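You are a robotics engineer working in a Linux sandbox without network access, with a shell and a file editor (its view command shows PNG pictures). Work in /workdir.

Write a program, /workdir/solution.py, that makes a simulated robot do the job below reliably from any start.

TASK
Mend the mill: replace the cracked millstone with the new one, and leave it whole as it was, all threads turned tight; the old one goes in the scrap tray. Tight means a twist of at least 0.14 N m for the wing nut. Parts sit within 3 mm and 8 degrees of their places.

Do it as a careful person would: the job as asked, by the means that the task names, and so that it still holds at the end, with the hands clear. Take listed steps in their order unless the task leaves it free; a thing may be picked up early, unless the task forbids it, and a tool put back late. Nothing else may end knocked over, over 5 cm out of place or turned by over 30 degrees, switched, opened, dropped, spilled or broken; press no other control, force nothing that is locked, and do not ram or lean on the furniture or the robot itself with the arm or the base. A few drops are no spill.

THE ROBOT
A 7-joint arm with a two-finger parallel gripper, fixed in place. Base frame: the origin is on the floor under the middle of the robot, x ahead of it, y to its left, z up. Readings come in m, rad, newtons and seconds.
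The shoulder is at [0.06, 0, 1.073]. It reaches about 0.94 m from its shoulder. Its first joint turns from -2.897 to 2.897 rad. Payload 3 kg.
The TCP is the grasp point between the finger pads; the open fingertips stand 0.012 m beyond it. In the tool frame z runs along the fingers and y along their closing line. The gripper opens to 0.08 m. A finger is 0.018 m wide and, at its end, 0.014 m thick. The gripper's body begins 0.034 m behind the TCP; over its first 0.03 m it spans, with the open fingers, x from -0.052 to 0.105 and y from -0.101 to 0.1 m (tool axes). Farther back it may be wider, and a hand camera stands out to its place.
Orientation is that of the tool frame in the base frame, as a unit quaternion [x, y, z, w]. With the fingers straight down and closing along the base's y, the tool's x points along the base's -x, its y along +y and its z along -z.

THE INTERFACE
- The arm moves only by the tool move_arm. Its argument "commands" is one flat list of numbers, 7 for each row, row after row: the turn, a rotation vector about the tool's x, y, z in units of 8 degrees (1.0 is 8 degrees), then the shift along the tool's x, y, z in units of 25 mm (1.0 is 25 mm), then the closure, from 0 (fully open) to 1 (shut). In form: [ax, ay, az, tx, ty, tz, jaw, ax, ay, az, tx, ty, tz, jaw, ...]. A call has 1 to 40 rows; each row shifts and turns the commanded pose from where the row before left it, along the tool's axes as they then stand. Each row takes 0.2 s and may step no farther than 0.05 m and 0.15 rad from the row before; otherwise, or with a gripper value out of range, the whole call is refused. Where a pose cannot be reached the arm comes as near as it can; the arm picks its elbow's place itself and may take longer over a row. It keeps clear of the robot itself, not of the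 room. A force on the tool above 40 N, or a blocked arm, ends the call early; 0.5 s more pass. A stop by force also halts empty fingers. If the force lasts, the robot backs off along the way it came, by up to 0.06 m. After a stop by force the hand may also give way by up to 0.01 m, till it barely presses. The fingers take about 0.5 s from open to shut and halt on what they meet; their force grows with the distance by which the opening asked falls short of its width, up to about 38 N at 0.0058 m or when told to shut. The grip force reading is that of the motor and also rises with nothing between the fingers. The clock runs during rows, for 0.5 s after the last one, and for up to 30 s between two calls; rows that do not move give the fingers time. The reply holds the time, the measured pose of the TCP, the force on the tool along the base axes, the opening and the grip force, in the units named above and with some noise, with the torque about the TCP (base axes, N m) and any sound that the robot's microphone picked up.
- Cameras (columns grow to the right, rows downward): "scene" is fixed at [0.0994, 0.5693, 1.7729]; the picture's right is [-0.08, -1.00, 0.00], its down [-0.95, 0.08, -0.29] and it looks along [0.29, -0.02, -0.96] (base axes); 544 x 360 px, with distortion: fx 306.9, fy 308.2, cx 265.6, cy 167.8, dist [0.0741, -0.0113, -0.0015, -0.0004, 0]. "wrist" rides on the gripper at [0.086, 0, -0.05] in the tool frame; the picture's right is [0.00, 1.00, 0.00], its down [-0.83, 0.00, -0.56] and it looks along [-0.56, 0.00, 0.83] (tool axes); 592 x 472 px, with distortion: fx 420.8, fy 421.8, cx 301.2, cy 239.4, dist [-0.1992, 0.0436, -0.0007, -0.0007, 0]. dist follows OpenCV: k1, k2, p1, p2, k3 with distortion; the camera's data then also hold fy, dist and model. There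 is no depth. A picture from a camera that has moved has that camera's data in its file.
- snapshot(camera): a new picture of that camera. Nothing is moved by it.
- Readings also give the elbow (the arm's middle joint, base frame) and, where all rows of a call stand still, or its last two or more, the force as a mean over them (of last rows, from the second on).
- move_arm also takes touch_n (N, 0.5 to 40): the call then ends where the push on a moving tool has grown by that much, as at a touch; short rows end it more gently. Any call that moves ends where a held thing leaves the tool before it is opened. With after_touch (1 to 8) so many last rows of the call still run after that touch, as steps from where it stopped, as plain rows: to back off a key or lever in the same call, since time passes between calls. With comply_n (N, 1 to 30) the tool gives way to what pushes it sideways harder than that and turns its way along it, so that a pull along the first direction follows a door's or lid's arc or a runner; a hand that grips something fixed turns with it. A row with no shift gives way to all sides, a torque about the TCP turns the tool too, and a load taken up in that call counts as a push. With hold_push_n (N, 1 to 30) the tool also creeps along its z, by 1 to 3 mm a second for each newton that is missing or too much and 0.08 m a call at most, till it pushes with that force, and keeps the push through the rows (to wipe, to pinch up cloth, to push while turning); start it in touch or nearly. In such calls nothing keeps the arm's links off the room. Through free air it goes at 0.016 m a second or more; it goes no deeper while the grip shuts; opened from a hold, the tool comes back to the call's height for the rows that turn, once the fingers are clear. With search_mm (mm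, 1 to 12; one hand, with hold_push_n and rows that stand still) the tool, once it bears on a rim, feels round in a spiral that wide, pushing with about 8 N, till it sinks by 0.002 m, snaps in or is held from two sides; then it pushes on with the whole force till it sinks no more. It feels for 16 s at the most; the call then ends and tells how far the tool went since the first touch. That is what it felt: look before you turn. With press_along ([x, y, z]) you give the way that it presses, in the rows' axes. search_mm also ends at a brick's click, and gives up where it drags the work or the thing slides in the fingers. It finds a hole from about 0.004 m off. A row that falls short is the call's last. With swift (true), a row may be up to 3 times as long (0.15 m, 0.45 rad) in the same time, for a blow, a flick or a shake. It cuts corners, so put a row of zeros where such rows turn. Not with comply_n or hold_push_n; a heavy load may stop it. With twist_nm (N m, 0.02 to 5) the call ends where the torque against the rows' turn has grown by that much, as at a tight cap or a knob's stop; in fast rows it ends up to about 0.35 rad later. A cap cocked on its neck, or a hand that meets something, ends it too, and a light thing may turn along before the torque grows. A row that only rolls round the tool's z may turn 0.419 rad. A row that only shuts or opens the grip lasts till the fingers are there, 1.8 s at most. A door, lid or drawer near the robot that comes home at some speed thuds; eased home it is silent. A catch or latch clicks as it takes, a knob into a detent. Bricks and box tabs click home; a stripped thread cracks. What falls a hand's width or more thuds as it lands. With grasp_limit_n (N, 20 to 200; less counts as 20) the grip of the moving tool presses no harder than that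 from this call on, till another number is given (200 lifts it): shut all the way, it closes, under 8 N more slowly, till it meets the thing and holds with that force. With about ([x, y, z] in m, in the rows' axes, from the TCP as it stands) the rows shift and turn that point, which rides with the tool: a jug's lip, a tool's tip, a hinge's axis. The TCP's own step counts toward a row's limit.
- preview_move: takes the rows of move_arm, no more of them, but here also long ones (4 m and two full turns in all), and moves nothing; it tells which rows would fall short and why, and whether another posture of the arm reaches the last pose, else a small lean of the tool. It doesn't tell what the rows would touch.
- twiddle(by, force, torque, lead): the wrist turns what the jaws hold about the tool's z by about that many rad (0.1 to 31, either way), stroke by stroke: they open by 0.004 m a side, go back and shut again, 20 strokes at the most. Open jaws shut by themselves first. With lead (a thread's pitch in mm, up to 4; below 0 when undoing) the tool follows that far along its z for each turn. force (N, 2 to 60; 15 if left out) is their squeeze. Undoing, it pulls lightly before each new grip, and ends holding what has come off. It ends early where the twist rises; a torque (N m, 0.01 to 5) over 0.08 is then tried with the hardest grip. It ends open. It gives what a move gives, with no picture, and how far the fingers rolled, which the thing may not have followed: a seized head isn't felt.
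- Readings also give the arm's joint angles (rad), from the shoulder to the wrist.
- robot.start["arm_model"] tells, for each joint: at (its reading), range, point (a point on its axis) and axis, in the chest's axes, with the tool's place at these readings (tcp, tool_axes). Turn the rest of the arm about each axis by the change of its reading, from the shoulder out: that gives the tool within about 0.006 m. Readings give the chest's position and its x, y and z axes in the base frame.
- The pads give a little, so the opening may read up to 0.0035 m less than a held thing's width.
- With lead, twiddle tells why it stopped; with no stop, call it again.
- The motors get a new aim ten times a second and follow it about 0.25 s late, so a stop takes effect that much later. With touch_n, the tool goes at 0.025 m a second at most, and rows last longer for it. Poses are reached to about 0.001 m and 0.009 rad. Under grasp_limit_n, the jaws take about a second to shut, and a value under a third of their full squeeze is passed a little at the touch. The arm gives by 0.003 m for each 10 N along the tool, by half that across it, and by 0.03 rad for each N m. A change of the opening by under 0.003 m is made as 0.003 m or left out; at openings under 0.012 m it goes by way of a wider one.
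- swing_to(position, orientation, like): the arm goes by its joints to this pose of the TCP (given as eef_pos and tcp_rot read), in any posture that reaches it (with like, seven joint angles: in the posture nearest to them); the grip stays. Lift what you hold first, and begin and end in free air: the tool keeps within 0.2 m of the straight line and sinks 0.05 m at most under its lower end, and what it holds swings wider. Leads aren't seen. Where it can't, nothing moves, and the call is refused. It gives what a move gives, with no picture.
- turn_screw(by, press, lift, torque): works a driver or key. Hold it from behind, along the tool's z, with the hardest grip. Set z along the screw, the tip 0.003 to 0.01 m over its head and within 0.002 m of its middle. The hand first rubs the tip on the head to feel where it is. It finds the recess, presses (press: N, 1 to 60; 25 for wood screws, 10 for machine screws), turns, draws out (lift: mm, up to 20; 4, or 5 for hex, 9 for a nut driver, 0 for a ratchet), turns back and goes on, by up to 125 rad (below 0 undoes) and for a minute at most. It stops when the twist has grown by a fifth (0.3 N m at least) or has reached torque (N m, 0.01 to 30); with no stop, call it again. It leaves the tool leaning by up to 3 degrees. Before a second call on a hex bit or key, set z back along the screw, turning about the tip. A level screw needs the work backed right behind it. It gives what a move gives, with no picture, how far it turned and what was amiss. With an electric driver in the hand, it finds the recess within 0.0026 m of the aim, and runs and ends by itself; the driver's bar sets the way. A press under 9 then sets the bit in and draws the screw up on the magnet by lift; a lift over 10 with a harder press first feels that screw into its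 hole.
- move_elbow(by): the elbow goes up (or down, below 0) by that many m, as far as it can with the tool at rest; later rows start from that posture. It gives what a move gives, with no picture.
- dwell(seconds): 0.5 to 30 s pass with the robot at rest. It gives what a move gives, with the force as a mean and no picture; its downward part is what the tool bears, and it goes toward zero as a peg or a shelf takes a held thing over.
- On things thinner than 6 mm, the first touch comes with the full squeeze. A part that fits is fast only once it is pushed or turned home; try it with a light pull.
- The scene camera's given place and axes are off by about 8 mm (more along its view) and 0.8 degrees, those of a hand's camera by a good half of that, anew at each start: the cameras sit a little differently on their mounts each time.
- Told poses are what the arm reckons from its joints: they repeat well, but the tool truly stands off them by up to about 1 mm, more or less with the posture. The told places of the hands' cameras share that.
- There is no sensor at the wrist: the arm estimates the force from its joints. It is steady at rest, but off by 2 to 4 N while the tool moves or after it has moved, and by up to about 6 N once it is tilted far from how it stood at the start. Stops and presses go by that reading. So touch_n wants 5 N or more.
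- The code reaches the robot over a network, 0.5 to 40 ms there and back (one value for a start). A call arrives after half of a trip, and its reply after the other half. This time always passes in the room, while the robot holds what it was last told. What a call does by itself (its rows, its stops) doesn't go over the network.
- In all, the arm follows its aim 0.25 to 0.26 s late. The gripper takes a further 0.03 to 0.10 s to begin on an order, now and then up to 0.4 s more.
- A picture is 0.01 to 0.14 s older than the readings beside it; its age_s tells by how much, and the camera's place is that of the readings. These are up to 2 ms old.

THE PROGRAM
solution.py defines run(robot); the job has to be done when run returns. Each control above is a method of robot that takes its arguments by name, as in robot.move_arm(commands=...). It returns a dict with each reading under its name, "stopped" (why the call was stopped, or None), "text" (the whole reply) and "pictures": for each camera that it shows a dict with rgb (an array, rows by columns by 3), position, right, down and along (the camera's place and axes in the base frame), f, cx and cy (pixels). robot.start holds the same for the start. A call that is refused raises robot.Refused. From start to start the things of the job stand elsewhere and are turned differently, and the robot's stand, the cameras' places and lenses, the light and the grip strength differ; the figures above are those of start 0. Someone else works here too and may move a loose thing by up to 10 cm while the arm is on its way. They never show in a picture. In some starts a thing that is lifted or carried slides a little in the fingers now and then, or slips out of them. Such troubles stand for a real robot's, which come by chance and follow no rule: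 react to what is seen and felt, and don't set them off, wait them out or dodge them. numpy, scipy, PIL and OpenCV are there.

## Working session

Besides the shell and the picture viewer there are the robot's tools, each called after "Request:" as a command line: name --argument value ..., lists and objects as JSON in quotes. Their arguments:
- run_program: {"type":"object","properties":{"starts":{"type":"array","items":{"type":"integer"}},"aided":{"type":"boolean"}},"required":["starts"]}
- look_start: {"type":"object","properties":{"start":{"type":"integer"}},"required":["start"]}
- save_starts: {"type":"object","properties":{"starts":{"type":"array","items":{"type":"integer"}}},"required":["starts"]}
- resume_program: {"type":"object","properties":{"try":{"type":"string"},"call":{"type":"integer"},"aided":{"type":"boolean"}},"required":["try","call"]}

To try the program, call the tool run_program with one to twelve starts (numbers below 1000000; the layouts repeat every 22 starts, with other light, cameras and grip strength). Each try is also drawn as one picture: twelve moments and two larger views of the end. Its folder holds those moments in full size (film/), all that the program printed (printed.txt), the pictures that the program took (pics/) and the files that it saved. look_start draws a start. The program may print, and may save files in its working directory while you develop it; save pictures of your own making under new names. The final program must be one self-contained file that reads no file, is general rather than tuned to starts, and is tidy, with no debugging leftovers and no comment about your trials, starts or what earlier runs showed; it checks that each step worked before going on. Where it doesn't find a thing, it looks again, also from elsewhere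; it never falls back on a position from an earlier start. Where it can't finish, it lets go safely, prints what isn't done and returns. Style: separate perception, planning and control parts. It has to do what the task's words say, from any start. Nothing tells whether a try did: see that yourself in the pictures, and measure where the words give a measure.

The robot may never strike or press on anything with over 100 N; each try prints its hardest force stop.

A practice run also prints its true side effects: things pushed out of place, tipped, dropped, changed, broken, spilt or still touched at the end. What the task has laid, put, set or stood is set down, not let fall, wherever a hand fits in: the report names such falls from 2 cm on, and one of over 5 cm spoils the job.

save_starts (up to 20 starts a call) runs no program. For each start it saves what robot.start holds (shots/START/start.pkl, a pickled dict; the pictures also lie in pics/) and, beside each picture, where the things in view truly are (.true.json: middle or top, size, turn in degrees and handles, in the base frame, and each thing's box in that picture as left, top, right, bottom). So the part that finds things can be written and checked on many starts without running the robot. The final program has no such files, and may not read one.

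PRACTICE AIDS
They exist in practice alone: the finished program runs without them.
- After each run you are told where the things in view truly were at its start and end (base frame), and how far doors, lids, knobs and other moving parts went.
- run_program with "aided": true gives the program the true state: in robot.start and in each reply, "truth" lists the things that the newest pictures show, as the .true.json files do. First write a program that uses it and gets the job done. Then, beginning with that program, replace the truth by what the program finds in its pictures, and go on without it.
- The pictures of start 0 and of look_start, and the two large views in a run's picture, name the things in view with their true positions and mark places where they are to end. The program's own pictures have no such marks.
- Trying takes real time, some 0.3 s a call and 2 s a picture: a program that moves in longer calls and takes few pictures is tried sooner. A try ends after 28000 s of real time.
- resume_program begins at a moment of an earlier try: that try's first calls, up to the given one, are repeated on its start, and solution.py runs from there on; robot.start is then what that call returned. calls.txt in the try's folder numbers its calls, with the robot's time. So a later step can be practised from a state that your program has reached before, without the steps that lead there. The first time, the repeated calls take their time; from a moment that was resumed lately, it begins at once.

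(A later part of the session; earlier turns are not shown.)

```bash
cd /workdir && cat src/40_kinematics.py src/45_planner.py src/50_arm.py
```

```text
# ---------------------------------------------------------------- planning

class Kinematics:
    """The arm's model; it works on many postures at once."""

    SWIVELS = np.arange(-1.6, 1.7, 0.4)

    def __init__(self, start):
        model = start['arm_model']
        chest = frame(start['chest position'], np.transpose(start['chest axes']))
        self.zero = np.array(model['at'])
        self.low, self.high = np.transpose(model['range'])
        self.low[3:6], self.high[4] = (0.5, -2.1, 0.1), 2.1     # keeps the elbow up and the wrist from flipping
        self.points = carry(chest, model['point'])
        self.axes = (model['axis'] / length(model['axis'])[:, None]) @ chest[:3, :3].T
        self.tool = chest @ frame(model['tcp'], np.transpose(model['tool_axes']))

    def forward(self, joints):
        """Tool poses, and a point on each joint's axis with its direction."""
        pose, step = np.tile(np.eye(4), (2, len(joints), 1, 1))
        points, axes = [], []
        for point, axis, angles in zip(self.points, self.axes, (joints - self.zero).T):
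            points.append(pose[:, :3, :3] @ point + pose[:, :3, 3])
            axes.append(pose[:, :3, :3] @ axis)
            step[:, :3, :3] = turn(np.outer(angles, axis))
            step[:, :3, 3] = point - step[:, :3, :3] @ point
            pose = pose @ step
        return pose @ self.tool, np.stack(points, 1), np.stack(axes, 1)

    def solve(self, poses, joints, rounds):
        """Postures near joints that reach the poses, the third joint held, and their room to the limits."""
        for _ in range(rounds):
            tools, points, axes = self.forward(joints)
            errors = np.hstack([poses[:, :3, 3] - tools[:, :3, 3],
                                0.3 * turn_vector(poses[:, :3, :3] @ tools[:, :3, :3].swapaxes(1, 2))])
            rates = np.concatenate([np.cross(axes, tools[:, None, :3, 3] - points), 0.3 * axes], 2)
            rates[:, 2] = 0
            steps = np.linalg.solve(rates @ rates.swapaxes(1, 2) + 2e-4 * np.eye(7), rates @ errors[..., None])[..., 0]
            joints = joints + steps * 0.4 / np.abs(steps).max(1, keepdims=True).clip(0.4)
        middle = (self.low + self.high) / 2
        joints = middle + wrap(joints - middle)
        room = np.minimum(joints - self.low, self.high - joints).min(1)
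        return joints, np.where(length(errors) < 0.001, room, -1)

    def postures(self, stages):
        """For each series of nearby poses (stage, series), its easiest postures and the strain in them."""
        stages = np.repeat(stages, len(self.SWIVELS), 1)
        swivels = np.resize(self.SWIVELS, stages.shape[1])
        azimuths, across = bearing(stages[0, :, :3, 3]), stages[0, :, :3, 1]
        rolls = azimuths - np.arctan2(across[:, 1], across[:, 0]) + np.pi / 2
        seeds = np.column_stack(np.broadcast_arrays(azimuths - 0.7 * swivels, 0.3, swivels, 1.9, 0, 1, rolls))
        postures, rooms = [], []
        for stage in stages:
            joints, room = self.solve(stage, postures[-1] if postures else seeds, 8 if postures else 16)
            steady = np.abs(joints - postures[-1]).max(1) < 1.5 if postures else True
            postures.append(joints)
            rooms.append(np.where(steady, room, -1))
        room = np.min(rooms, 0)
        strain = np.where(room > 0.03, 0.05 / room.clip(0.03, 0.5) + 0.3 * swivels ** 2, np.inf)
        best = strain.reshape(-1, len(self.SWIVELS)).argmin(1) + np.arange(0, len(strain), len(self.SWIVELS))
        return np.array(postures)[:, best], strain[best]


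def above(pose):
    """The pose from which the hand goes straight down to work at this one."""
    return shifted(pose, UP * np.clip(TABLE + 0.19 - pose[2, 3], 0, 0.08))


def overhead(pose, height=0.25):
    """The pose raised above the mill's top, and drawn in to where the arm reaches at that height."""
    position = pose[:3, 3]
    inward = -heading(bearing(position)) * max(0, apart(position, SHOULDER) - 0.76)
    return shifted(pose, inward + UP * max(0, TABLE + height - position[2]))


def wiggle(height, radius):
    """Points that wind twice round an upright axis as they sink past a height."""
    shares = np.linspace(0, 1, 13)
    return radius * heading(4 * np.pi * shares) + np.outer(height + 0.002 - 0.004 * shares, UP)


def setting_lean(grip):
    """The hand's lean for setting down a part, as upright as the table lets it be; and the part's tilt then."""
    level = np.arctan2(grip[0, 2], -grip[2, 2]) if abs(grip[1, 2]) < 0.8 else 0
    for wanted in wrap(level + rad([0, 90, -90, 180])):
        lean = np.clip(wanted, *LEANS)
        if abs(lean - wanted) < rad(22):
            return lean, tilt_of(frame(axes=hand(0, lean)) @ grip)


class Planner:
    """Chooses grasps, places and postures that the arm reaches with ease and with room around the hand."""

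    AMPLE = 0.04

    def __init__(self, start, world):
        self.world, self.arm = world, Kinematics(start)
        self.palm = palm_shape().skin(0.01)
        self.ground = None
        self.chance = np.random.default_rng(0)      # lets a second attempt differ from the first

    def clearance(self, joints, opening, bodies):
        """For each posture, the least distance of the hand and the forearm from the bodies."""
        tools, pivots, _ = self.arm.forward(joints)
        skin = np.vstack([self.palm, finger_shape(opening).skin(0.006)])
        points = skin @ tools[:, :3, :3].swapaxes(1, 2) + tools[:, None, :3, 3]
        forearm = np.stack([pivots[:, 4], 0.7 * pivots[:, 4] + 0.3 * pivots[:, 3]])
        room = np.minimum(self.AMPLE, forearm[..., 2].min(0) - TABLE - 0.075)
        for shape, pose in bodies:
            local, corners = carry(invert(pose), points), shape.corners()
            near = np.all((local > corners.min(0) - self.AMPLE) & (local < corners.max(0) + self.AMPLE), -1)
            np.minimum.at(room, np.nonzero(near)[0], shape.distance(local[near]))
            room = np.minimum(room, shape.distance(carry(invert(pose), forearm)).min(0) - 0.08)
        return room

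    def costs(self, works, opening, part=None, on_spindle=False, later=()):
        """How awkward it is to handle a part at each of these tool poses; endless where it can't be done.

        later holds further lists of poses, which the arm has to reach from these without a new posture.
        """
        bodies = self.world.bodies(part, *([self.world.mill, *self.world.mounted()] if on_spindle else []))
        postures, costs = self.arm.postures([[*map(overhead, works)], [*map(above, works)], works, *later])
        reached = np.isfinite(costs)
        if reached.any():
            room = np.min([self.clearance(joints[reached], opening, bodies) for joints in postures], 0)
            costs[reached] += np.where(room > 0.001, 0.003 / room.clip(0.001), np.inf)
        return costs

    @staticmethod
    def cheapest(options, costs, what):
        if not np.isfinite(costs).any():
            raise Setback(f'the hand cannot get at {what}')
        return options[int(np.argmin(costs))]

    def grasp(self, part, seat_yaw=None):
        """The best grasp of a standing part, or None; with seat_yaw it also has to serve for seating it at that yaw."""
        opening, mounted = part.grasps[0].opening, part in self.world.mounted()
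        costs = self.costs([part.pose @ grasp.tool for grasp in part.grasps], opening, part, mounted)
        if seat_yaw is not None:
            seat = self.world.on_spindle(part.seat, seat_yaw)
            costs += self.costs([seat @ grasp.tool for grasp in part.grasps], opening, part, True).clip(None, 3)
        if np.isfinite(costs).any() and (mounted or tilt_of(part.pose) < rad(7)):
            return part.grasps[np.argmin(costs + [grasp.cost for grasp in part.grasps])]

    def rescue(self, part):
        """A grasp of a part that has fallen or is hard to get at, by which it can be set down most upright.

        Where the hand has no room to close squarely on it, the fingers close askew and turn it.
        """
        grasps, costs = [], []
        for pinch, skew in itertools.product(part.pinches, rad([0, -25, 25, -45, 45])):
            closing, point = (part.pose @ pinch.tool)[:3, [1, 3]].T
            if abs(closing[2]) > 0.5:
                continue
            works, lowest = [], self.world.floor(point, part, 0.01) + 0.015
            for side, lean in itertools.product((0, np.pi), np.linspace(*LEANS, 9)):
                work = frame(point, hand(np.arctan2(-closing[0], closing[1]) + side + skew, lean)) @ frame(-0.004 * UP)
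                works.append(shifted(work, max(0, lowest - work[2, 3]) * UP))
            tilts = np.array([setting_lean(invert(work) @ part.pose)[1] for work in works])
            grasps += [pinch._replace(tool=invert(part.pose) @ work) for work in works]
            costs += list(self.costs(works, pinch.opening) + 2 * tilts + 2 * abs(closing[2]) + 12 * abs(skew))
        return self.cheapest(grasps, costs + self.chance.uniform(0, 0.3, len(costs)), f'the {part.name}')

    def cranking(self, angle):
        """A grasp of the mounted crank's knob that serves for turning it by this angle."""
        crank = self.world.crank
        pinch = crank.pinches[1]
        knob = carry(crank.pose, pinch.tool[:3, 3] + 0.006 * UP)
        works = [frame(knob, hand(yaw, lean)) for yaw in rad(np.arange(0, 360, 20)) for lean in rad([-25, 0, 25, 40])]
        later = [turned(work, angle * UP, self.world.mill.position) for work in works]
        work = self.cheapest(works, self.costs(works, pinch.opening, crank, later=[later]), 'the crank')
        return pinch._replace(tool=invert(crank.pose) @ work)

    def viewpoint(self, part):
        """A pose from which the camera has a close view of a part."""
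        choices = list(itertools.product((0.11, 0.16, 0.21), rad([25, 45, 5]), rad(np.arange(0, 360, 30))))
        poses = [overhead(frame(part.middle + height * UP, hand(yaw, lean)), 0) for height, lean, yaw in choices]
        costs = self.costs(poses, OPEN) + [20 * height + abs(lean - rad(25)) for height, lean, _ in choices]
        return self.cheapest(poses, costs + self.chance.uniform(0, 0.3, len(costs)), f'the {part.name}')

    def seating(self, part, yaw, offsets):
        """The yaws at which to try the held part on its seat: these offsets from yaw, or from one like it."""
        yaws = yaw + np.arange(0, 2 * np.pi - 1e-6, part.symmetry)
        first, *later = [[self.world.on_spindle(part.seat, each + offset) @ invert(self.world.grip) for each in yaws]
                         for offset in offsets]
        costs = self.costs(first, part.grasps[0].opening, part, True, later)
        return self.cheapest(yaws, costs + (part is not self.world.new) * (yaws != yaw), 'the spindle') + offsets

    def parking(self, part, tool, opening):
        """A pose for the held part on bare table, near the mill and well away from all other things."""
        world = self.world
        points, room = self.ground.points[::6, ::6].reshape(-1, 3), self.ground.room[::6, ::6].ravel()
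        for thing in world.standing():
            if thing in world.parts and thing not in world.mounted():
                room = np.minimum(room, apart(points, thing.middle) - 0.05)
        merit = 3 * room.clip(None, 0.11) - apart(points, world.mill.position)
        merit -= 10 * (room < 0.06) + 3 * (np.abs(apart(points, SHOULDER) - 0.56) - 0.12).clip(0)
        places, costs, lean = [], [], setting_lean(world.grip)[0]
        for index in np.argsort(-merit)[:8]:
            for angle in rad(np.arange(-180, 180, 30)):
                yaw = yaw_of(tool) + bearing(points[index]) - bearing(tool[:3, 3]) + angle
                place = frame(axes=hand(yaw, lean)) @ world.grip
                places.append(part.resting(shifted(place, points[index] - carry(place, part.spot)), TABLE))
                costs.append(0.05 * abs(angle) - merit[index])
        costs += self.costs([place @ invert(world.grip) for place in places], opening, part)
        return self.cheapest(places, costs, 'a free place on the table')

    def in_tray(self, part, opening, yaws=rad(np.arange(0, 360, 10))):
        """A pose for the held part in the middle of the tray, tipped so that the palm clears the rim."""
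        places = []
        for yaw in yaws:
            place = upright(self.world.tray.position, yaw)
            across = (place @ invert(self.world.grip))[:3, 1]
            places.append(part.resting(turned(place, -rad(10) * across, place[:3, 3]), TABLE + 0.004))
        costs = self.costs([place @ invert(self.world.grip) for place in places], opening, part)
        return self.cheapest(places, costs, 'the scrap tray')

    def route(self, pose, joints, work, later, stride):
        """The way to work: the pose to which the tool rises, then poses and postures at most stride (rad) apart."""
        routes = []
        for height in (0.25, 0.29, 0.33):
            first, last = overhead(pose, height), overhead(work, height)
            postures, strain = self.arm.postures([[stage] for stage in (last, above(work), work, *later)])
            if not np.isfinite(strain[0]):
                continue
            start, goal = self.arm.solve(first[None], joints[None], 8)[0][0], postures[0, 0]
            stops = np.linspace(start, goal, int(np.abs(goal - start).max() / stride) + 2)
            lifted, room = self.arm.solve(np.array([overhead(tool, height) for tool in self.arm.forward(stops)[0]]), stops, 8)
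            stops[1:-1] = np.where(room[:, None] > 0, lifted, stops)[1:-1]
            way = np.vstack([np.linspace(*leg, 6) for leg in zip(stops, stops[1:])])
            poses = [*self.arm.forward(stops)[0][1:-1], last]
            routes.append((self.clearance(way, OPEN, self.world.bodies()).min(), first, list(zip(poses, stops[1:]))))
            if routes[-1][0] > 0.025:
                break
        if not routes:
            raise Setback('the arm does not reach that far')
        return max(routes, key=lambda route: route[0])[1:]

    def sweep(self, centre):
        """Poses from which the hand camera sees the table, outward from the bearing centre."""
        return [frame(SHOULDER + 0.42 * heading(azimuth) + (TABLE + 0.46) * UP, hand(azimuth + np.pi, rad(4)))
                for azimuth in centre + rad([0, -35, 35, -70, 70])]

    def round_the_mill(self, position):
        """Poses from which views of the mill tell how the camera sits on the hand."""
        return [overhead(frame(position, hand(bearing(position) + rad(yaw), rad(lean))), 0.26)
                for yaw, lean in ((290, 45), (310, 0), (220, 0), (130, 0), (60, 45))]

    def lookouts(self, point):
        """Poses from which to search for something that was last known to be at or over a point."""
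        near = [overhead(frame(point, hand(bearing(point) + rad(yaw), rad(20))), 0.3) for yaw in (290, 75)]
        return near + self.sweep(bearing(point))


# ---------------------------------------------------------------- control

class Arm:
    """Moves the tool through poses given in the base frame, and holds the latest readings.

    aim is the pose that the robot was last told to hold; its rows count from there.
    """

    def __init__(self, robot):
        self.robot = robot
        self.opening = OPEN
        self._read(robot.start, tool_pose(robot.start))

    def _read(self, reply, aim):
        self.pose, self.joints = tool_pose(reply), np.array(reply['joint angles'])
        self.gap, self.twist = reply['finger_gap'], reply['moment'][2]
        self.stopped = reply.get('stopped')
        self.aim = self.pose if self.stopped else aim

    def reckon(self, slack):
        """With nothing pushing on the hand, count the next rows from its pose if that is over slack off the aim."""
        error = pose_error(self.pose, self.aim)
        if length(error[:3]) > slack or length(error[3:]) > 0.012:
            self.aim = self.pose

    def _rows(self, start, goal, stride, roll):
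        """Even steps from one pose to another; roll limits a step that only turns about the tool's z."""
        vector, shift = turn_vector(start[:3, :3].T @ goal[:3, :3]), goal[:3, 3] - start[:3, 3]
        limit = roll if length(vector[:2]) < 1e-6 and length(shift) < 0.001 else min(roll, 0.12)
        count = int(max(length(shift) / stride, length(vector) / limit)) + 1
        return [[*vector / count / rad(8), *shift @ start[:3, :3] @ turn(vector * row / count) / count / 0.025,
                 1 - self.opening / OPEN] for row in range(count)]

    def move(self, *poses, stride=0.025, roll=0.12, **options):
        """Go through the poses; tells whether nothing stopped the tool."""
        rows = [row for leg in zip([self.aim, *poses], poses) for row in self._rows(*leg, stride, roll)]
        for first in range(0, len(rows), 40):
            self._read(self.robot.move_arm(commands=np.ravel(rows[first:first + 40]).tolist(), **options), poses[-1])
            if self.stopped:
                break
        return not self.stopped

    def grip(self, opening):
        self.opening = opening
        self._read(self.robot.move_arm(commands=[0.0] * 6 + [1 - opening / OPEN]), self.aim)

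    def swing(self, pose, posture):
        """Go to a pose by the joints; tells whether the robot found a way."""
        orientation = Rotation.from_matrix(pose[:3, :3]).as_quat().tolist()
        try:
            reply = self.robot.swing_to(position=pose[:3, 3].tolist(), orientation=orientation, like=posture.tolist())
        except self.robot.Refused:
            return False
        self._read(reply, pose)
        return True
```

```bash
cd /workdir && cat src/60_handler.py src/65_nut.py src/70_job.py
```

```text
class Handler:
    """Finds, takes, carries and sets down the parts, and checks each of these as it goes."""

    TOUCH = 10      # N

    def __init__(self, robot):
        self.world = World()
        self.arm = Arm(robot)
        self.eyes = Eyes(robot, self.world)
        self.planner = Planner(robot.start, self.world)
        self.grasp = None

    def look(self):
        return self.eyes.look(self.arm.gap)

    def check_hold(self):
        part = self.world.held
        if part and (self.arm.gap < 0.002 or 'left the tool' in (self.arm.stopped or '')):
            self.release()
            part.seen = False
            raise Setback(f'the {part.name} slipped out of the fingers')

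    def check_arrival(self, pose):
        self.arm.reckon(0.002)
        self.check_hold()
        if self.arm.stopped or length(pose[:3, 3] - self.arm.pose[:3, 3]) > 0.008:
            raise Setback(f'the hand did not get where it should: {self.arm.stopped}')

    def move(self, *poses, **options):
        """Move through free air."""
        self.arm.move(*poses, **options)
        self.check_arrival(poses[-1])

    def feel(self, *poses, stride=0.004):
        """Move slowly, and stop at a touch; tells whether the way was free."""
        free = self.arm.move(*poses, stride=stride, roll=0.06, touch_n=self.TOUCH)
        self.check_hold()
        return free

    def hover(self, pose):
        """Feel the way to a pose in free air, and make up for what the hand then stands off it."""
        self.feel(pose)
        self.arm.reckon(0.0009)
        self.feel(pose)

    def withdraw(self, pose):
        """Move away toward a pose, as far as the arm gets."""
        self.arm.move(pose)
        self.check_arrival(self.arm.pose)

    def swing(self, pose, posture):
        """Go by the joints to a posture; tells whether the robot found a way."""
        if not self.arm.swing(pose, posture):
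            return False
        self.check_arrival(pose)
        return True

    def travel(self, work, later=()):
        """Go over all things to the pose above work, in a posture that also serves the later poses."""
        for stride in (1.0, 0.3):
            first, swings = self.planner.route(self.arm.pose, self.arm.joints, work, later, stride)
            if first[2, 3] > self.arm.pose[2, 3] + 0.005:
                self.move(above(self.arm.pose), first)
            if all(self.swing(*each) for each in swings):
                break
        else:
            raise Setback('the arm finds no way there')
        if self.arm.pose[2, 3] > work[2, 3] + 0.005:
            self.move(above(work))

    def confirm(self, thing, view=None):
        """See that a thing is where it should be, and refine its pose."""
        if not self.eyes.follow(view or self.look(), thing):
            thing.seen = False
            raise Setback(f'the {thing.name} is not where it was')

    def find(self, thing):
        """Search for a thing that has gone missing, from one place after another."""
        for lookout in [] if thing.seen else self.planner.lookouts(thing.position):
            self.travel(lookout)
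            if self.eyes.search(self.look(), thing) and self.inspect(thing):
                return
        if not thing.seen:
            raise Setback(f'the {thing.name} is nowhere to be seen')

    def inspect(self, thing):
        """Check from close by how a loose part lies that was seen from afar; tells whether it is there."""
        if thing in self.world.parts and thing not in self.world.mounted():
            viewpoint = self.planner.viewpoint(thing)
            thing.seen = False
            self.travel(viewpoint)
            self.move(viewpoint)
            self.eyes.pick_out([self.look()], thing)
        return thing.seen

    def reach(self, part, grasp):
        """Bring the open fingers around a part."""
        self.grasp = grasp
        self.travel(part.pose @ grasp.tool)
        self.arm.grip(grasp.opening)
        self.confirm(part)
        self.move(above(part.pose @ grasp.tool))
        self.feel(part.pose @ grasp.tool)
        self.confirm(part)
        self.hover(part.pose @ grasp.tool)
        if length((part.pose @ grasp.tool - self.arm.pose)[:3, 3]) > 0.0025:
            part.seen = False
            raise Setback(f'something keeps the fingers off the {part.name}')

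    def close(self, part):
        """Shut the fingers on a part, which they centre between them."""
        self.arm.grip(0)
        if abs(self.arm.gap - self.grasp.width) > 0.005:
            self.arm.grip(self.grasp.opening)
            part.seen = False
            raise Setback(f'the fingers missed the {part.name}')
        self.world.held, self.world.grip = part, invert(self.arm.pose) @ part.pose
        self.world.grip[1, 3] = invert(self.grasp.tool)[1, 3]

    def holding(self, pose):
        """The tool's pose that brings the held part to this one."""
        return pose @ invert(self.world.grip)

    def release(self, opening=None):
        part, self.world.held = self.world.held, None
        part.pose = self.arm.pose @ self.world.grip
        self.arm.grip(opening or self.grasp.opening)

    def draw_off(self, part):
        """If the held part is on the spindle, level it and lift it clear."""
        world = self.world
        for _ in range(6):
            part.pose = self.arm.pose @ world.grip
            if apart(part.position, world.mill.position) > 0.008 or world.height(part) > SPINDLE_TIP + 0.006:
                return
            self.feel(*[self.holding(world.on_spindle(height, yaw_of(part.pose)))
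                        for height in (world.height(part), SPINDLE_TIP + 0.009)])
        raise Setback(f'the {part.name} sticks on the spindle')

    def fetch(self, part):
        """Take a part that has fallen or is hard to get at, and set it on a free place, more upright than it lay."""
        self.reach(part, self.planner.rescue(part))
        self.close(part)
        if not self.eyes.measure_grip(self.look(), self.grasp):
            self.release()
            part.seen = False
            raise Setback(f'the {part.name} has turned between the fingers')
        self.park()

    def take(self, part, seat_yaw=None):
        """Get a part into the hand and free of the mill, wherever it is."""
        self.find(part)
        for _ in range(4):
            grasp = self.planner.grasp(part, seat_yaw)
            if grasp:
                self.reach(part, grasp)
                self.close(part)
                return self.draw_off(part)
            self.fetch(part)
        raise Setback(f'the {part.name} does not stay upright')

    def lower(self, part, place, opening=None):
        """Set the held part down at a place below the hand, let go, and see where it has come to rest."""
        self.move(above(self.holding(place)))
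        for _ in range(3):
            if self.feel(self.holding(shifted(place, -0.002 * UP))):
                break
        if self.arm.pose[2, 3] > self.holding(place)[2, 3] + 0.025:
            self.planner.ground.block(place[:3, 3])
            raise Setback(f'the {part.name} meets something above its place')
        self.release(opening)
        self.withdraw(above(self.arm.pose))
        part.pose = upright([*part.position[:2], self.world.floor(part.position, part)], yaw_of(part.pose))
        part.seen = tilt_of(place) < rad(45) and self.eyes.follow(self.look(), part)
        self.find(part)

    def park(self):
        """Set what the hand holds down on a free place of the table."""
        part = self.world.held
        self.draw_off(part)
        place = self.planner.parking(part, self.arm.pose, self.grasp.opening)
        work, middle = self.holding(place), carry(place, part.spot)
        self.travel(work)
        view = self.look()
        if not self.eyes.is_bare(view, [*middle[:2], TABLE]):
            self.planner.ground.block(middle)
            raise Setback('something lies on the place that was free')
        self.eyes.measure_grip(view, self.grasp)
        self.lower(part, part.resting(work @ self.world.grip, TABLE))

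    def thread(self, part, height, yaws, bearer):
        """Lower the held part down the spindle to a height, in line with the thing that is to bear it.

        It is wiggled past its key and past what has caught it; where it rides on the key, the next yaw is tried.
        """
        world = self.world
        self.find(world.mill)
        works = [self.holding(world.on_spindle(height, yaw)) for yaw in yaws]
        self.travel(works[0], works[1:])
        view = self.look()
        seen = self.eyes.measure_grip(view, self.grasp)
        self.confirm(world.mill, view)
        if bearer is not world.mill:
            self.eyes.follow(view, bearer)
        centre, key, rides = (bearer.position - world.mill.position) * [1, 1, 0], height + KEY, 0
        for attempt in range(12):
            slip = pose_error(world.grip, invert(self.grasp.tool))
            if not seen or length(slip[:3]) > 0.009 or abs(slip[4]) > rad(12):
                break
            now = world.height(part)
            if now < height + 0.002:
                return
            start, catches = SPINDLE_TIP + 0.004, [key]
            if attempt:
                self.feel(shifted(self.arm.aim, 0.004 * UP))
                rides += abs(now - key - 0.0005) < 0.0025
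                start, catches = max(now, key) + 0.004, [now, key] if now > key + 0.003 else [key]
            foot = shifted(self.holding(world.on_spindle(0, yaws[rides % len(yaws)])), centre)
            self.hover(shifted(foot, start * UP))
            way = [point for catch in catches for point in wiggle(catch, min(0.001 + 0.0002 * attempt, 0.002))]
            self.feel(*[shifted(foot, point) for point in way], shifted(foot, (height - 0.001) * UP))
            seen = self.eyes.measure_grip(self.look(), self.grasp)
        raise Setback(f'the {part.name} did not go down the spindle')


class Wrench:
    """Turns the wing nut on the spindle by half-turn strokes of the wrist."""

    TIGHT = 0.7     # N m; well over what the task asks and the reading's noise
    STUCK = 1.3     # N m; more would drag the mill round

    def __init__(self, handler):
        self.handler, self.arm, self.world = handler, handler.arm, handler.world
        self.nut = handler.world.nut
        self.height, self.twists = None, []

    def angle(self, yaw):
        """A yaw of the hand, counted from the middle of the wrist's range."""
        return wrap(yaw - bearing(self.world.mill.position) - rad(228))

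    def tool(self, height, angle):
        return self.world.on_spindle(height, angle - self.angle(0)) @ self.nut.grasps[0].tool

    def reach(self):
        nut = self.nut
        self.handler.reach(nut, min(nut.grasps, key=lambda grasp: abs(self.angle(yaw_of(nut.pose @ grasp.tool)))))
        self.height = self.world.height(nut)

    def stroke(self, end, step, limit):
        """Grip the nut and turn it along its thread, step by step, till the hand is at the angle end.

        The steps get small as the nut begins to resist; it stops short, and tells so, at over limit (N m).
        """
        angle = self.angle(yaw_of(self.arm.aim))
        self.handler.move(self.tool(self.height, angle))
        self.twists.append(self.arm.twist)
        self.arm.grip(0)
        if abs(self.arm.gap - self.handler.grasp.width) > 0.005:
            self.give_up('the fingers missed the wing nut')
        resistance = 0
        while abs(end - angle) > rad(1):
            most = step if resistance < limit / 5 else step / 3
            change = np.clip(end - angle, -most, most)
            angle, self.height = angle + change, max(self.height + change * PITCH / (2 * np.pi), self.nut.seat)
            if not self.arm.move(self.tool(self.height, angle), roll=0.25) or self.arm.gap < 0.002:
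                self.give_up('the fingers lost the wing nut')
            self.nut.pose = self.arm.pose @ invert(self.handler.grasp.tool)
            resistance = -np.sign(change) * (self.arm.twist - np.median(self.twists))
            if resistance > limit:
                self.arm.grip(self.handler.grasp.opening)
                return False
            self.twists.append(self.arm.twist)
        return True

    def give_up(self, reason):
        self.arm.grip(self.handler.grasp.opening)
        self.nut.seen = False
        raise Setback(reason)

    def wind_back(self, end):
        """Open the fingers and turn the empty hand back to the angle end."""
        self.arm.grip(self.handler.grasp.opening)
        angles = np.linspace(self.angle(yaw_of(self.arm.aim)), end, 3)
        self.handler.move(*[self.tool(self.height, angle) for angle in angles], roll=0.3)

    def is_loose(self):
        """Whether the gripped nut follows a light pull."""
        aim, start = self.arm.aim, self.arm.pose
        self.arm.move(shifted(aim, 0.004 * UP), stride=0.002)
        rise = self.arm.pose[2, 3] - start[2, 3]
        self.arm.move(aim, stride=0.002)
        return rise > 0.0025

    def undo(self):
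        """Unscrew the nut; it ends in the hand."""
        self.reach()
        for _ in range(24):
            if not self.stroke(np.pi / 2, rad(45), self.STUCK):
                raise Setback('the wing nut does not turn')
            if self.height > THREAD_TOP - 0.002 and self.is_loose():
                self.handler.close(self.nut)
                self.world.crank.pose = drooping(self.world.crank.pose, CRANK_DROOP - tilt_of(self.world.crank.pose))
                return
            self.wind_back(-np.pi / 2)
        raise Setback('the wing nut does not come off')

    def start(self):
        """Set the held nut on the thread and let go of it."""
        yaw = yaw_of(self.tool(0, np.pi / 2) @ self.world.grip)
        self.handler.thread(self.nut, THREAD_TOP, [yaw], self.world.mill)
        self.handler.release()
        self.height = THREAD_TOP

    def run_down(self):
        """Screw the nut down till it is within a turn of its seat; the fingers are around it and end open."""
        while self.height > self.nut.seat + PITCH and self.stroke(-np.pi / 2, rad(12), self.TIGHT):
            self.wind_back(np.pi / 2)

    def tighten(self):
        """Screw the nut on till it resists; the fingers end open."""
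        self.reach()
        for _ in range(8):
            if not self.stroke(-np.pi / 2, rad(6), self.TIGHT):
                return
            self.wind_back(np.pi / 2)
        raise Setback('the wing nut turns on without getting tight')


# ---------------------------------------------------------------- the job

class Job:
    """The steps of the repair; each can start over from whatever state a setback has left."""

    ATTEMPTS = 10

    def __init__(self, robot):
        self.handler = Handler(robot)
        self.wrench = Wrench(self.handler)
        self.world, self.eyes, self.planner = self.handler.world, self.handler.eyes, self.handler.planner

    def steps(self):
        world = self.world
        return [('find the mill, the new stone and the tray', self.survey),
                ('take off the wing nut', lambda: self.take_off(world.nut)),
                ('take off the crank', lambda: self.take_off(world.crank)),
                ('take off the runner', lambda: self.take_off(world.runner)),
                ('put the cracked stone in the scrap tray', self.scrap),
                ('fit the new stone', lambda: self.fit(world.new, [0, -20, 20])),
                ('fit the runner', lambda: self.fit(world.runner, [0])),
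                ('fit the crank', lambda: self.fit(world.crank, [0])),
                ('screw on the wing nut', self.screw_on),
                ('turn the crank to where it stood', self.align_crank),
                ('turn the wing nut tight', self.tighten),
                ('draw the hand back', self.draw_back)]

    def view_from(self, pose):
        self.handler.travel(pose)
        return self.handler.look()

    def survey(self):
        world, whole, views = self.world, self.world.whole_mill(), []
        for thing in world.standing():
            thing.seen = False
        for pose in self.planner.sweep(self.eyes.scene_bearing()):
            views.append(self.view_from(pose))
            if len(views) >= 3 and self.eyes.pick_out(views, whole):
                break
        else:
            raise Setback('the mill is nowhere to be seen')
        self.eyes.calibrate([self.view_from(pose) for pose in self.planner.round_the_mill(whole.position)], whole)
        self.planner.ground = Ground(views, world.bodies())
        fitting, world.leaflet.pose = self.planner.ground.notch(world.leaflet.shape.corners()[:, 0].max())
        world.leaflet.seen = fitting > 0.6
        for thing in (world.tray, world.new):
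            if not self.eyes.pick_out(views, thing):
                thing.pose = shifted(world.mill.pose, -0.15 * heading(bearing(world.mill.position)))
                self.handler.find(thing)

    def take_off(self, part):
        world, handler = self.world, self.handler
        handler.find(part)
        if part in world.mounted():
            if part is world.nut:
                self.wrench.undo()
            else:
                handler.take(part)
            handler.park()
        elif apart(part.middle, world.mill.position) < 0.13:
            handler.fetch(part)

    def scrap(self):
        world, handler, opening = self.world, self.handler, 0.068
        handler.find(world.old)
        if world.scrapped():
            return
        handler.take(world.old)
        handler.find(world.tray)
        handler.travel(handler.holding(self.planner.in_tray(world.old, opening)))
        view = handler.look()
        self.eyes.measure_grip(view, handler.grasp)
        handler.confirm(world.tray, view)
        yaw = yaw_of(world.old.pose)
        handler.lower(world.old, self.planner.in_tray(world.old, opening, [yaw]), opening)
        if not world.scrapped():
            raise Setback('the cracked stone is not in the tray')

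    def fit(self, part, offsets):
        """Seat a part in line with the mill, trying these offsets (degrees) in turn till its key takes."""
        world, handler = self.world, self.handler
        yaw, bearer = yaw_of(world.mill.pose), world.runner if part is world.crank else world.mill
        yaw += wrap(yaw_of(bearer.pose) - yaw, bearer.symmetry)
        handler.take(part, None if part is world.new else yaw)
        handler.thread(part, part.seat, self.planner.seating(part, yaw, rad(offsets)), bearer)
        if part is world.crank:
            handler.feel(handler.holding(world.on_spindle(part.seat, yaw + CRANK_LEAD)))
        handler.release()
        handler.withdraw(above(handler.arm.pose))
        handler.confirm(part)
        if world.height(part) > part.seat + 0.0045:
            raise Setback(f'the {part.name} is not on its seat')

    def screw_on(self):
        world, handler, nut = self.world, self.handler, self.world.nut
        handler.find(nut)
        if nut in world.mounted():
            self.wrench.reach()
        else:
            handler.take(nut)
            self.wrench.start()
        self.wrench.run_down()
        handler.withdraw(above(handler.arm.pose))
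        handler.confirm(nut)
        if world.height(nut) > nut.seat + 0.004:
            raise Setback('the wing nut has not gone down its thread')
        world.crank.pose = world.on_spindle(world.crank.seat, yaw_of(world.mill.pose))

    def align_crank(self):
        world, handler, crank = self.world, self.handler, self.world.crank
        handler.find(crank)
        handler.reach(crank, self.planner.cranking(CRANK_LEAD))
        for _ in range(3):
            angle = wrap(yaw_of(world.mill.pose) + rad(2) - yaw_of(crank.pose))
            if abs(angle) < rad(2):
                break
            handler.close(crank)
            handler.feel(turned(handler.arm.aim, angle * UP, world.mill.position))
            handler.release()
            handler.confirm(crank)
        handler.withdraw(above(handler.arm.pose))

    def tighten(self):
        world, handler, nut = self.world, self.handler, self.world.nut
        handler.find(nut)
        self.wrench.tighten()
        handler.withdraw(above(handler.arm.pose))
        handler.confirm(nut)
        if world.height(nut) > nut.seat + 0.002:
            raise Setback('the wing nut is not down on the crank')

    def draw_back(self):
        self.handler.travel(self.planner.sweep(self.eyes.scene_bearing())[0])

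    def attempt(self, name, step):
        """Carry out a step, starting over after each setback; tells whether it worked."""
        for _ in range(self.ATTEMPTS):
            try:
                if self.world.held:
                    self.handler.park()
                step()
                return True
            except (Setback, self.handler.arm.robot.Refused) as setback:
                print(f'{name}: {setback}')
        return False


def run(robot):
    job = Job(robot)
    steps = job.steps()
    for number, (name, step) in enumerate(steps):
        if not job.attempt(name, step):
            job.attempt(*steps[-1])
            print('Not done:', '; '.join(name for name, _ in steps[number:]))
            return
    print('The mill is mended.')
```

```bash
cd /workdir && cat dev/shim.py dev/drop2.py dev/dv.py dev/resume.py dev/ed.py; ls runs | tail -20
```

```text
# ================= dev shim
import pickle, time, builtins, traceback
_log = open('log.txt', 'w')
def L(*a):
    print(*a, file=_log); _log.flush()
def mm(v): return '[' + ' '.join('%.1f' % x for x in np.ravel(v) * 1000) + ']'
def dg(v): return '[' + ' '.join('%.1f' % x for x in np.degrees(np.ravel(v))) + ']'
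_print = builtins.print
def print(*a, **k):
    _print(*a, **k)
    if 'file' not in k: _print('#####', *a, file=_log)
class Spy:
    def __init__(s, robot):
        s.r = robot; s.start = robot.start; s.Refused = robot.Refused; s.n = 0; s.calls = 0; s.truth = None; s.t = 0; s.job = None
    def __getattr__(s, name):
        f = getattr(s.r, name)
        def call(**k):
            try: r = f(**k)
            except s.Refused as e:
                L('   refused', name, e, np.round(k.get('like', []), 2)); raise
            s.calls += 1
            if name == 'snapshot':
                d = dict(r['pictures'][k['camera']]); s.truth = d['truth'] = r.get('truth'); d['gap'] = s.job.handler.arm.gap
                d['corr'] = s.job.eyes.mount.correction; d['told'] = s.job.eyes.mount.told; d['chroma'] = s.job.eyes.table_chroma
                w = s.job.world; d['world'] = {t.name: (t.pose, t.seen) for t in (w.mill, w.tray, w.leaflet, *w.parts)}; d['held'] = w.held and w.held.name; d['grip'] = w.grip
                d['rgb'] = cv2.imencode('.png', d['rgb'])[1]
                pickle.dump(d, open('%03d.pkl' % s.n, 'wb')); L('c%d pic %03d' % (s.calls, s.n)); s.n += 1
            else:
                s.t = r['time_s']; o = {a: b for a, b in k.items() if a not in ('commands', 'position', 'orientation', 'like')}
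                L('c%d t%.1f %s%s%s p%s g%.1f F%s Mz%.2f %s %s %s' % (s.calls, s.t, name[:5], len(k.get('commands', [])) // 7 or '', o or '', mm(r['eef_pos']), r['finger_gap'] * 1e3,
                  np.round(r['wrist_force']).astype(int).tolist(), r['moment'][2], np.round(r['joint angles'], 2).tolist() if name == 'swing_to' else 'q3 %.2f q7 %.2f' % (r['joint angles'][2], r['joint angles'][6]), r['stopped'] or '', r.get('heard') or ''))
            return r
        return call
_NAMES = {'mill': 'seed mill foot', 'new stone': 'new millstone', 'cracked stone': 'cracked millstone', 'runner': 'runner stone', 'crank': 'mill crank', 'wing nut': 'wing nut', 'scrap tray': 'scrap tray'}
_MID = {'mill': [0, 0, .075], 'new stone': [0, 0, .01], 'cracked stone': [0, 0, .01], 'runner': [0, 0, .014], 'crank': [.0415, 0, .024], 'wing nut': [0, 0, .0122], 'scrap tray': [0, 0, .004]}
_run = run
RESUME = None
def EXPERIMENT(job): pass
def run(robot):
    spy = Spy(robot)
    if RESUME:
        spy.start = dict(spy.start); spy.start['pictures'] = {c: robot.snapshot(camera=c)['pictures'][c] for c in ('wrist', 'scene')}
    acc = Eyes.accept
    def accept(self, thing, seen):
        ok = acc(self, thing, seen); tr = ''
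        for x in (spy.truth or []):
            if x['name'] == _NAMES.get(thing.name):
                c = x.get('centre', x.get('top')); tr = 'ERR %s yaw %s truetilt %s' % (mm(carry(seen.pose, _MID[thing.name]) - c), dg(wrap(yaw_of(seen.pose) - rad(x['yaw']), thing.symmetry)), x.get('tilt'))
        g = ''
        if thing is self.world.held:
            e = pose_error(invert(spy.job.handler.arm.pose) @ seen.pose, invert(spy.job.handler.grasp.tool)); g = 'slip %s %s' % (mm(e[:3]), dg(e[3:]))
        L('      SEE %s q%.2f %s yaw%s tilt%s %s %s %s' % (thing.name, seen.quality, mm(seen.pose[:3, 3]), dg(yaw_of(seen.pose)), dg(tilt_of(seen.pose)), tr, g, '' if ok else 'REJECTED'))
        return ok
    Eyes.accept = accept
    att = Job.attempt
    def attempt(self, name, step):
        L('=====', name); return att(self, name, step)
    Job.attempt = attempt
    ini = Job.__init__
    def init(self, r):
        spy.job = self; ini(self, r)
    Job.__init__ = init
    if RESUME:
        stp = Job.steps
        def steps(self):
            import base64, zlib
            d = pickle.loads(zlib.decompress(base64.b64decode(RESUME))); w = self.world
            self.eyes.mount.told = d['told']; self.eyes.mount.correction = d['corr']; self.eyes.table_chroma = d['chroma']
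            for t in (w.mill, w.tray, w.leaflet, *w.parts):
                t.pose, t.seen = d['world'][t.name]
                if t.name in d['lost']: t.seen = False
            g = self.planner.ground = Ground([], []); g.room = d['room']
            self.handler.arm.opening = min(OPEN, self.handler.arm.gap)
            return EXPERIMENT(self) or stp(self)[d['step']:]
        Job.steps = steps
    try:
        _run(spy)
    except Exception:
        L(traceback.format_exc()); raise

# ---- experiment: let each part fall once somewhere along a carry
_sw = Handler.swing
DONE = collections.Counter(); RNG = []
def _swing(self, pose, posture):
    part, arm = self.world.held, self.arm
    if not RNG: RNG.append(np.random.default_rng(int(abs(arm.robot.start['pictures']['wrist']['f']) * 1e4) + SEED))
    if not part or DONE[part.name] >= TIMES or RNG[0].random() > 0.4: return _sw(self, pose, posture)
    DONE[part.name] += 1
    rows = np.array(arm._rows(arm.aim, pose, 0.03, 0.14))[:34]; k = RNG[0].integers(1, len(rows) + 1)
    rows = np.vstack([rows, np.zeros((4, 7))]); rows[k:, 6] = 0
    arm._read(arm.robot.move_arm(commands=rows[:k + 4].ravel().tolist()), pose); arm.aim = arm.pose; arm.grip(0)
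    print('DROP', part.name, np.round(carry(invert(self.world.mill.pose), arm.pose[:3, 3]) * 1e3))
    self.check_hold()
Handler.swing = _swing
_rs = Planner.rescue
def _rescue(self, part):
    g = _rs(self, part); W = part.pose @ g.tool
    L('      RESCUE w%.0f lean %.0f -> %s' % (g.width * 1e3, np.degrees(np.arcsin(W[2, 0])), dg(setting_lean(invert(g.tool))))); return g
Planner.rescue = _rescue
SEED, TIMES = 1, 1
import pickle,glob,sys,time,os
_src=''.join(open(f).read() for f in sorted(glob.glob('/workdir/src/*.py')))
exec(compile(_src,'src','exec'))
np.set_printoptions(precision=4,suppress=True,linewidth=170)
def truth(d,name):
    t=d['truth']
    if isinstance(t,dict):t=t['things']
    for x in t:
        if x['name']==name and 'centre' in x:return x
def mount_of(s):
    st=pickle.load(open(f'/workdir/shots/{s}/start.pkl','rb'));p=st['pictures']['wrist']
    tool=frame(st['eef_pos'],Rotation.from_quat(st['tcp_rot']).as_matrix())
    m=Mount(invert(tool)@camera_pose(p));m.chroma=commonest_chroma(p['rgb']);return m
def load(f,m):
    d=pickle.load(open(f,'rb'));v=View(d,m,m.chroma,d['gap']);v.d=d;v.name=f[-28:];return v
def overlay(v,bodies,scale=2,crop=None,gam=0.8,text=''):
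    im=(255*(v.d['rgb'][:,:,::-1]/255.)**gam).astype(np.uint8)
    P=[]
    for i,(sh,T) in enumerate(bodies):
        m=v.edges(sh,T,bodies[i+1:]);P.append(v.project(carry(T,m[:,:3])))
    x0=y0=0;sx=scale
    if crop:
        A=np.vstack(P) if sum(map(len,P)) else np.array([[0,0],[592,472.]]);c=(A.max(0)+A.min(0))/2;h=max((A.max(0)-A.min(0)).max()/2+12,20);sx=crop/2/h;x0,y0=c-h
        im=cv2.warpAffine(im,np.array([[sx,0,-sx*x0],[0,sx,-sx*y0]]),(crop,crop),flags=cv2.INTER_CUBIC)
    else:im=cv2.warpAffine(im,np.array([[sx,0,0],[0,sx,0.]]),(int(592*sx),int(472*sx)),flags=cv2.INTER_CUBIC)
    for k,p in enumerate(P):
        for x,y in p:cv2.circle(im,(int((x-x0)*sx*8),int((y-y0)*sx*8)),10,[(255,0,255),(0,255,0),(255,0,0),(0,0,255)][k%4],-1,cv2.LINE_AA,3)
    cv2.putText(im,getattr(v,'name','')+' '+text,(3,14),0,0.45,(0,255,255),1)
    return im
def sheet(ims,cols,out='/workdir/dev/a.png'):
    ims=list(ims)
    while len(ims)%cols:ims.append(np.zeros_like(ims[0]))
    cv2.imwrite(out,np.vstack([np.hstack(ims[i:i+cols]) for i in range(0,len(ims),cols)]))
def fitdims(make,dims,obs,free=None,spread=[.01]*3+[.1]*3,reaches=(6,5,4,3,3,2,2,2),sig=0.003,mounts=()):
    """obs: list of [views, pose, others(, spread)]; joint GN on dims + poses"""
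    dims=dict(dims);free=free or list(dims);nd=len(free);d0=np.array([dims[k] for k in free]);g=[o[1] for o in obs]
    for reach in reaches:
        sh=make(**dims);N=nd+6*len(obs)+6*len(mounts);H=np.zeros((N,N));b=np.zeros(N)
        H[:nd,:nd]=np.eye(nd)/sig**2;b[:nd]=(d0-[dims[k] for k in free])/sig**2
        for j,mm in enumerate(mounts):
            ms=nd+6*len(obs)+6*j+np.arange(6);pr=1/np.square([.005]*3+[.01]*3);H[ms,ms]+=pr;b[ms]-=pr*pose_error(mm.correction,np.eye(4))
        alts=[make(**{**dims,k:dims[k]+2e-6}) for k in free]
        for i,o in enumerate(obs):
            sl=np.r_[np.arange(nd),nd+6*i+np.arange(6)];pr=1/np.square(o[3] if len(o)>3 else spread)
            H[sl[nd:],sl[nd:]]+=pr;b[sl[nd:]]-=pr*pose_error(o[1],g[i])
            for v in o[0]:
                T=o[1];pts,off,slo,st=match_edges(v,sh,T,reach,o[2]);eye=carry(invert(T),v.eye)
                if len(pts)==0:continue
                loc=carry(invert(T),pts);J=[]
                from scipy.spatial import cKDTree
                for al in alts:
                    E=al.edges(eye)[:,:3];dd,ix=cKDTree(E).query(loc);dv=(E[ix]-loc)/2e-6;dv[dd>2e-5]=0
                    J.append((dv@T[:3,:3].T*slo).sum(1))
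                J=J+[slo,np.cross(pts-T[:3,3],slo)];s2=sl
                if v.mount in mounts:
                    ax=v.told[:3,:3];J+=[-slo@ax,-np.cross(pts-v.eye,slo)@ax];s2=np.r_[sl,nd+6*len(obs)+6*list(mounts).index(v.mount)+np.arange(6)]
                J=np.column_stack(J);W=J.T*edge_weights(off,st,reach)*2/reach**2
                H[np.ix_(s2,s2)]+=W@J;b[s2]+=W@off
        x=np.linalg.solve(H,b)
        for k,dx in zip(free,x):dims[k]+=dx
        for i,o in enumerate(obs):o[1]=nudged(o[1],x[nd+6*i:nd+6*i+6])
        for j,mm in enumerate(mounts):mm.correction=nudged(mm.correction,x[nd+6*len(obs)+6*j:][:6])
    sd=np.sqrt(np.diag(np.linalg.inv(H)))
    print(' '.join(f'{k}={dims[k]:.5f}({sd[i]*1e3:.2f})' for i,k in enumerate(free)))
    return dims
import json
def tr(s,name):
    fs=glob.glob(f'/workdir/shots/{s}/pics/*.true.json')+glob.glob(f'/workdir/shots/{(s+22)%44}/pics/*.true.json')
    for f in fs:
        for x in json.load(open(f))['things']:
            if x['name']==name:x.setdefault('centre',x.get('top'));return x
    return dict(centre=[0,0,0],yaw=0)
def pic(f):
    """a picture logged by the shim, with its world"""
    d=pickle.load(open(f,'rb'));d['rgb']=cv2.imdecode(d['rgb'],1);m=Mount(d['told']);m.correction=d['corr']
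    d['chroma']=commonest_chroma(d['rgb']) if d['chroma'] is None else d['chroma'];v=View(d,m,d['chroma'],d['gap']);v.d=d;v.name=f[-22:]
    w=World()
    for t in (w.mill,w.tray,w.leaflet,*w.parts):
        t.pose,t.seen=d['world'][t.name]
        if t.name==d['held']:w.held=t
    w.grip=d['grip'];v.world=w;return v
def eyes_of(v):
    e=Eyes.__new__(Eyes);e.world=v.world;e.mount=v.mount;e.table_chroma=v.d['chroma'];return e
def start_of(s):return pickle.load(open(f'/workdir/shots/{s}/start.pkl','rb'))
# usage: resume.py run_folder pic step [lost names...]  -> appends the state to solution.py
exec(open('/workdir/dev/dv.py').read())
import base64,zlib
r='/workdir/runs/'+sys.argv[1];v=pic(r+'/%03d.pkl'%int(sys.argv[2]));d=v.d
vs=[pic(r+'/%03d.pkl'%i) for i in range(3)]
for x in vs:x.mount=v.mount
w=pic(r+'/008.pkl').world;w.tray.seen=w.new.seen=w.leaflet.seen=False
st=dict(told=d['told'],corr=d['corr'],chroma=d['chroma'],world=d['world'],room=Ground(vs,w.bodies()).room,step=int(sys.argv[3]),lost=sys.argv[4:])
open('/workdir/solution.py','a').write('\nRESUME = %r\n'%base64.b64encode(zlib.compress(pickle.dumps(st))))
def sub(f,a,b):
    f='/workdir/'+('' if '/' in f else 'src/')+f;s=open(f).read();assert s.count(a)==1,(f,a,s.count(a));open(f,'w').write(s.replace(a,b))
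def between(f,a,b,new):
    f='/workdir/'+('' if '/' in f else 'src/')+f;s=open(f).read();i=s.index(a);j=s.index(b,i+1) if b else len(s);open(f,'w').write(s[:i]+new+s[j:])
032_start11
032_start12
032_start13
032_start16
032_start17
032_start18
032_start3
032_start9
033_start23
033_start25
033_start26
033_start31
033_start33
033_start34
034_start34
035_start25
036_start0
036_start1
036_start3
036_start9
```

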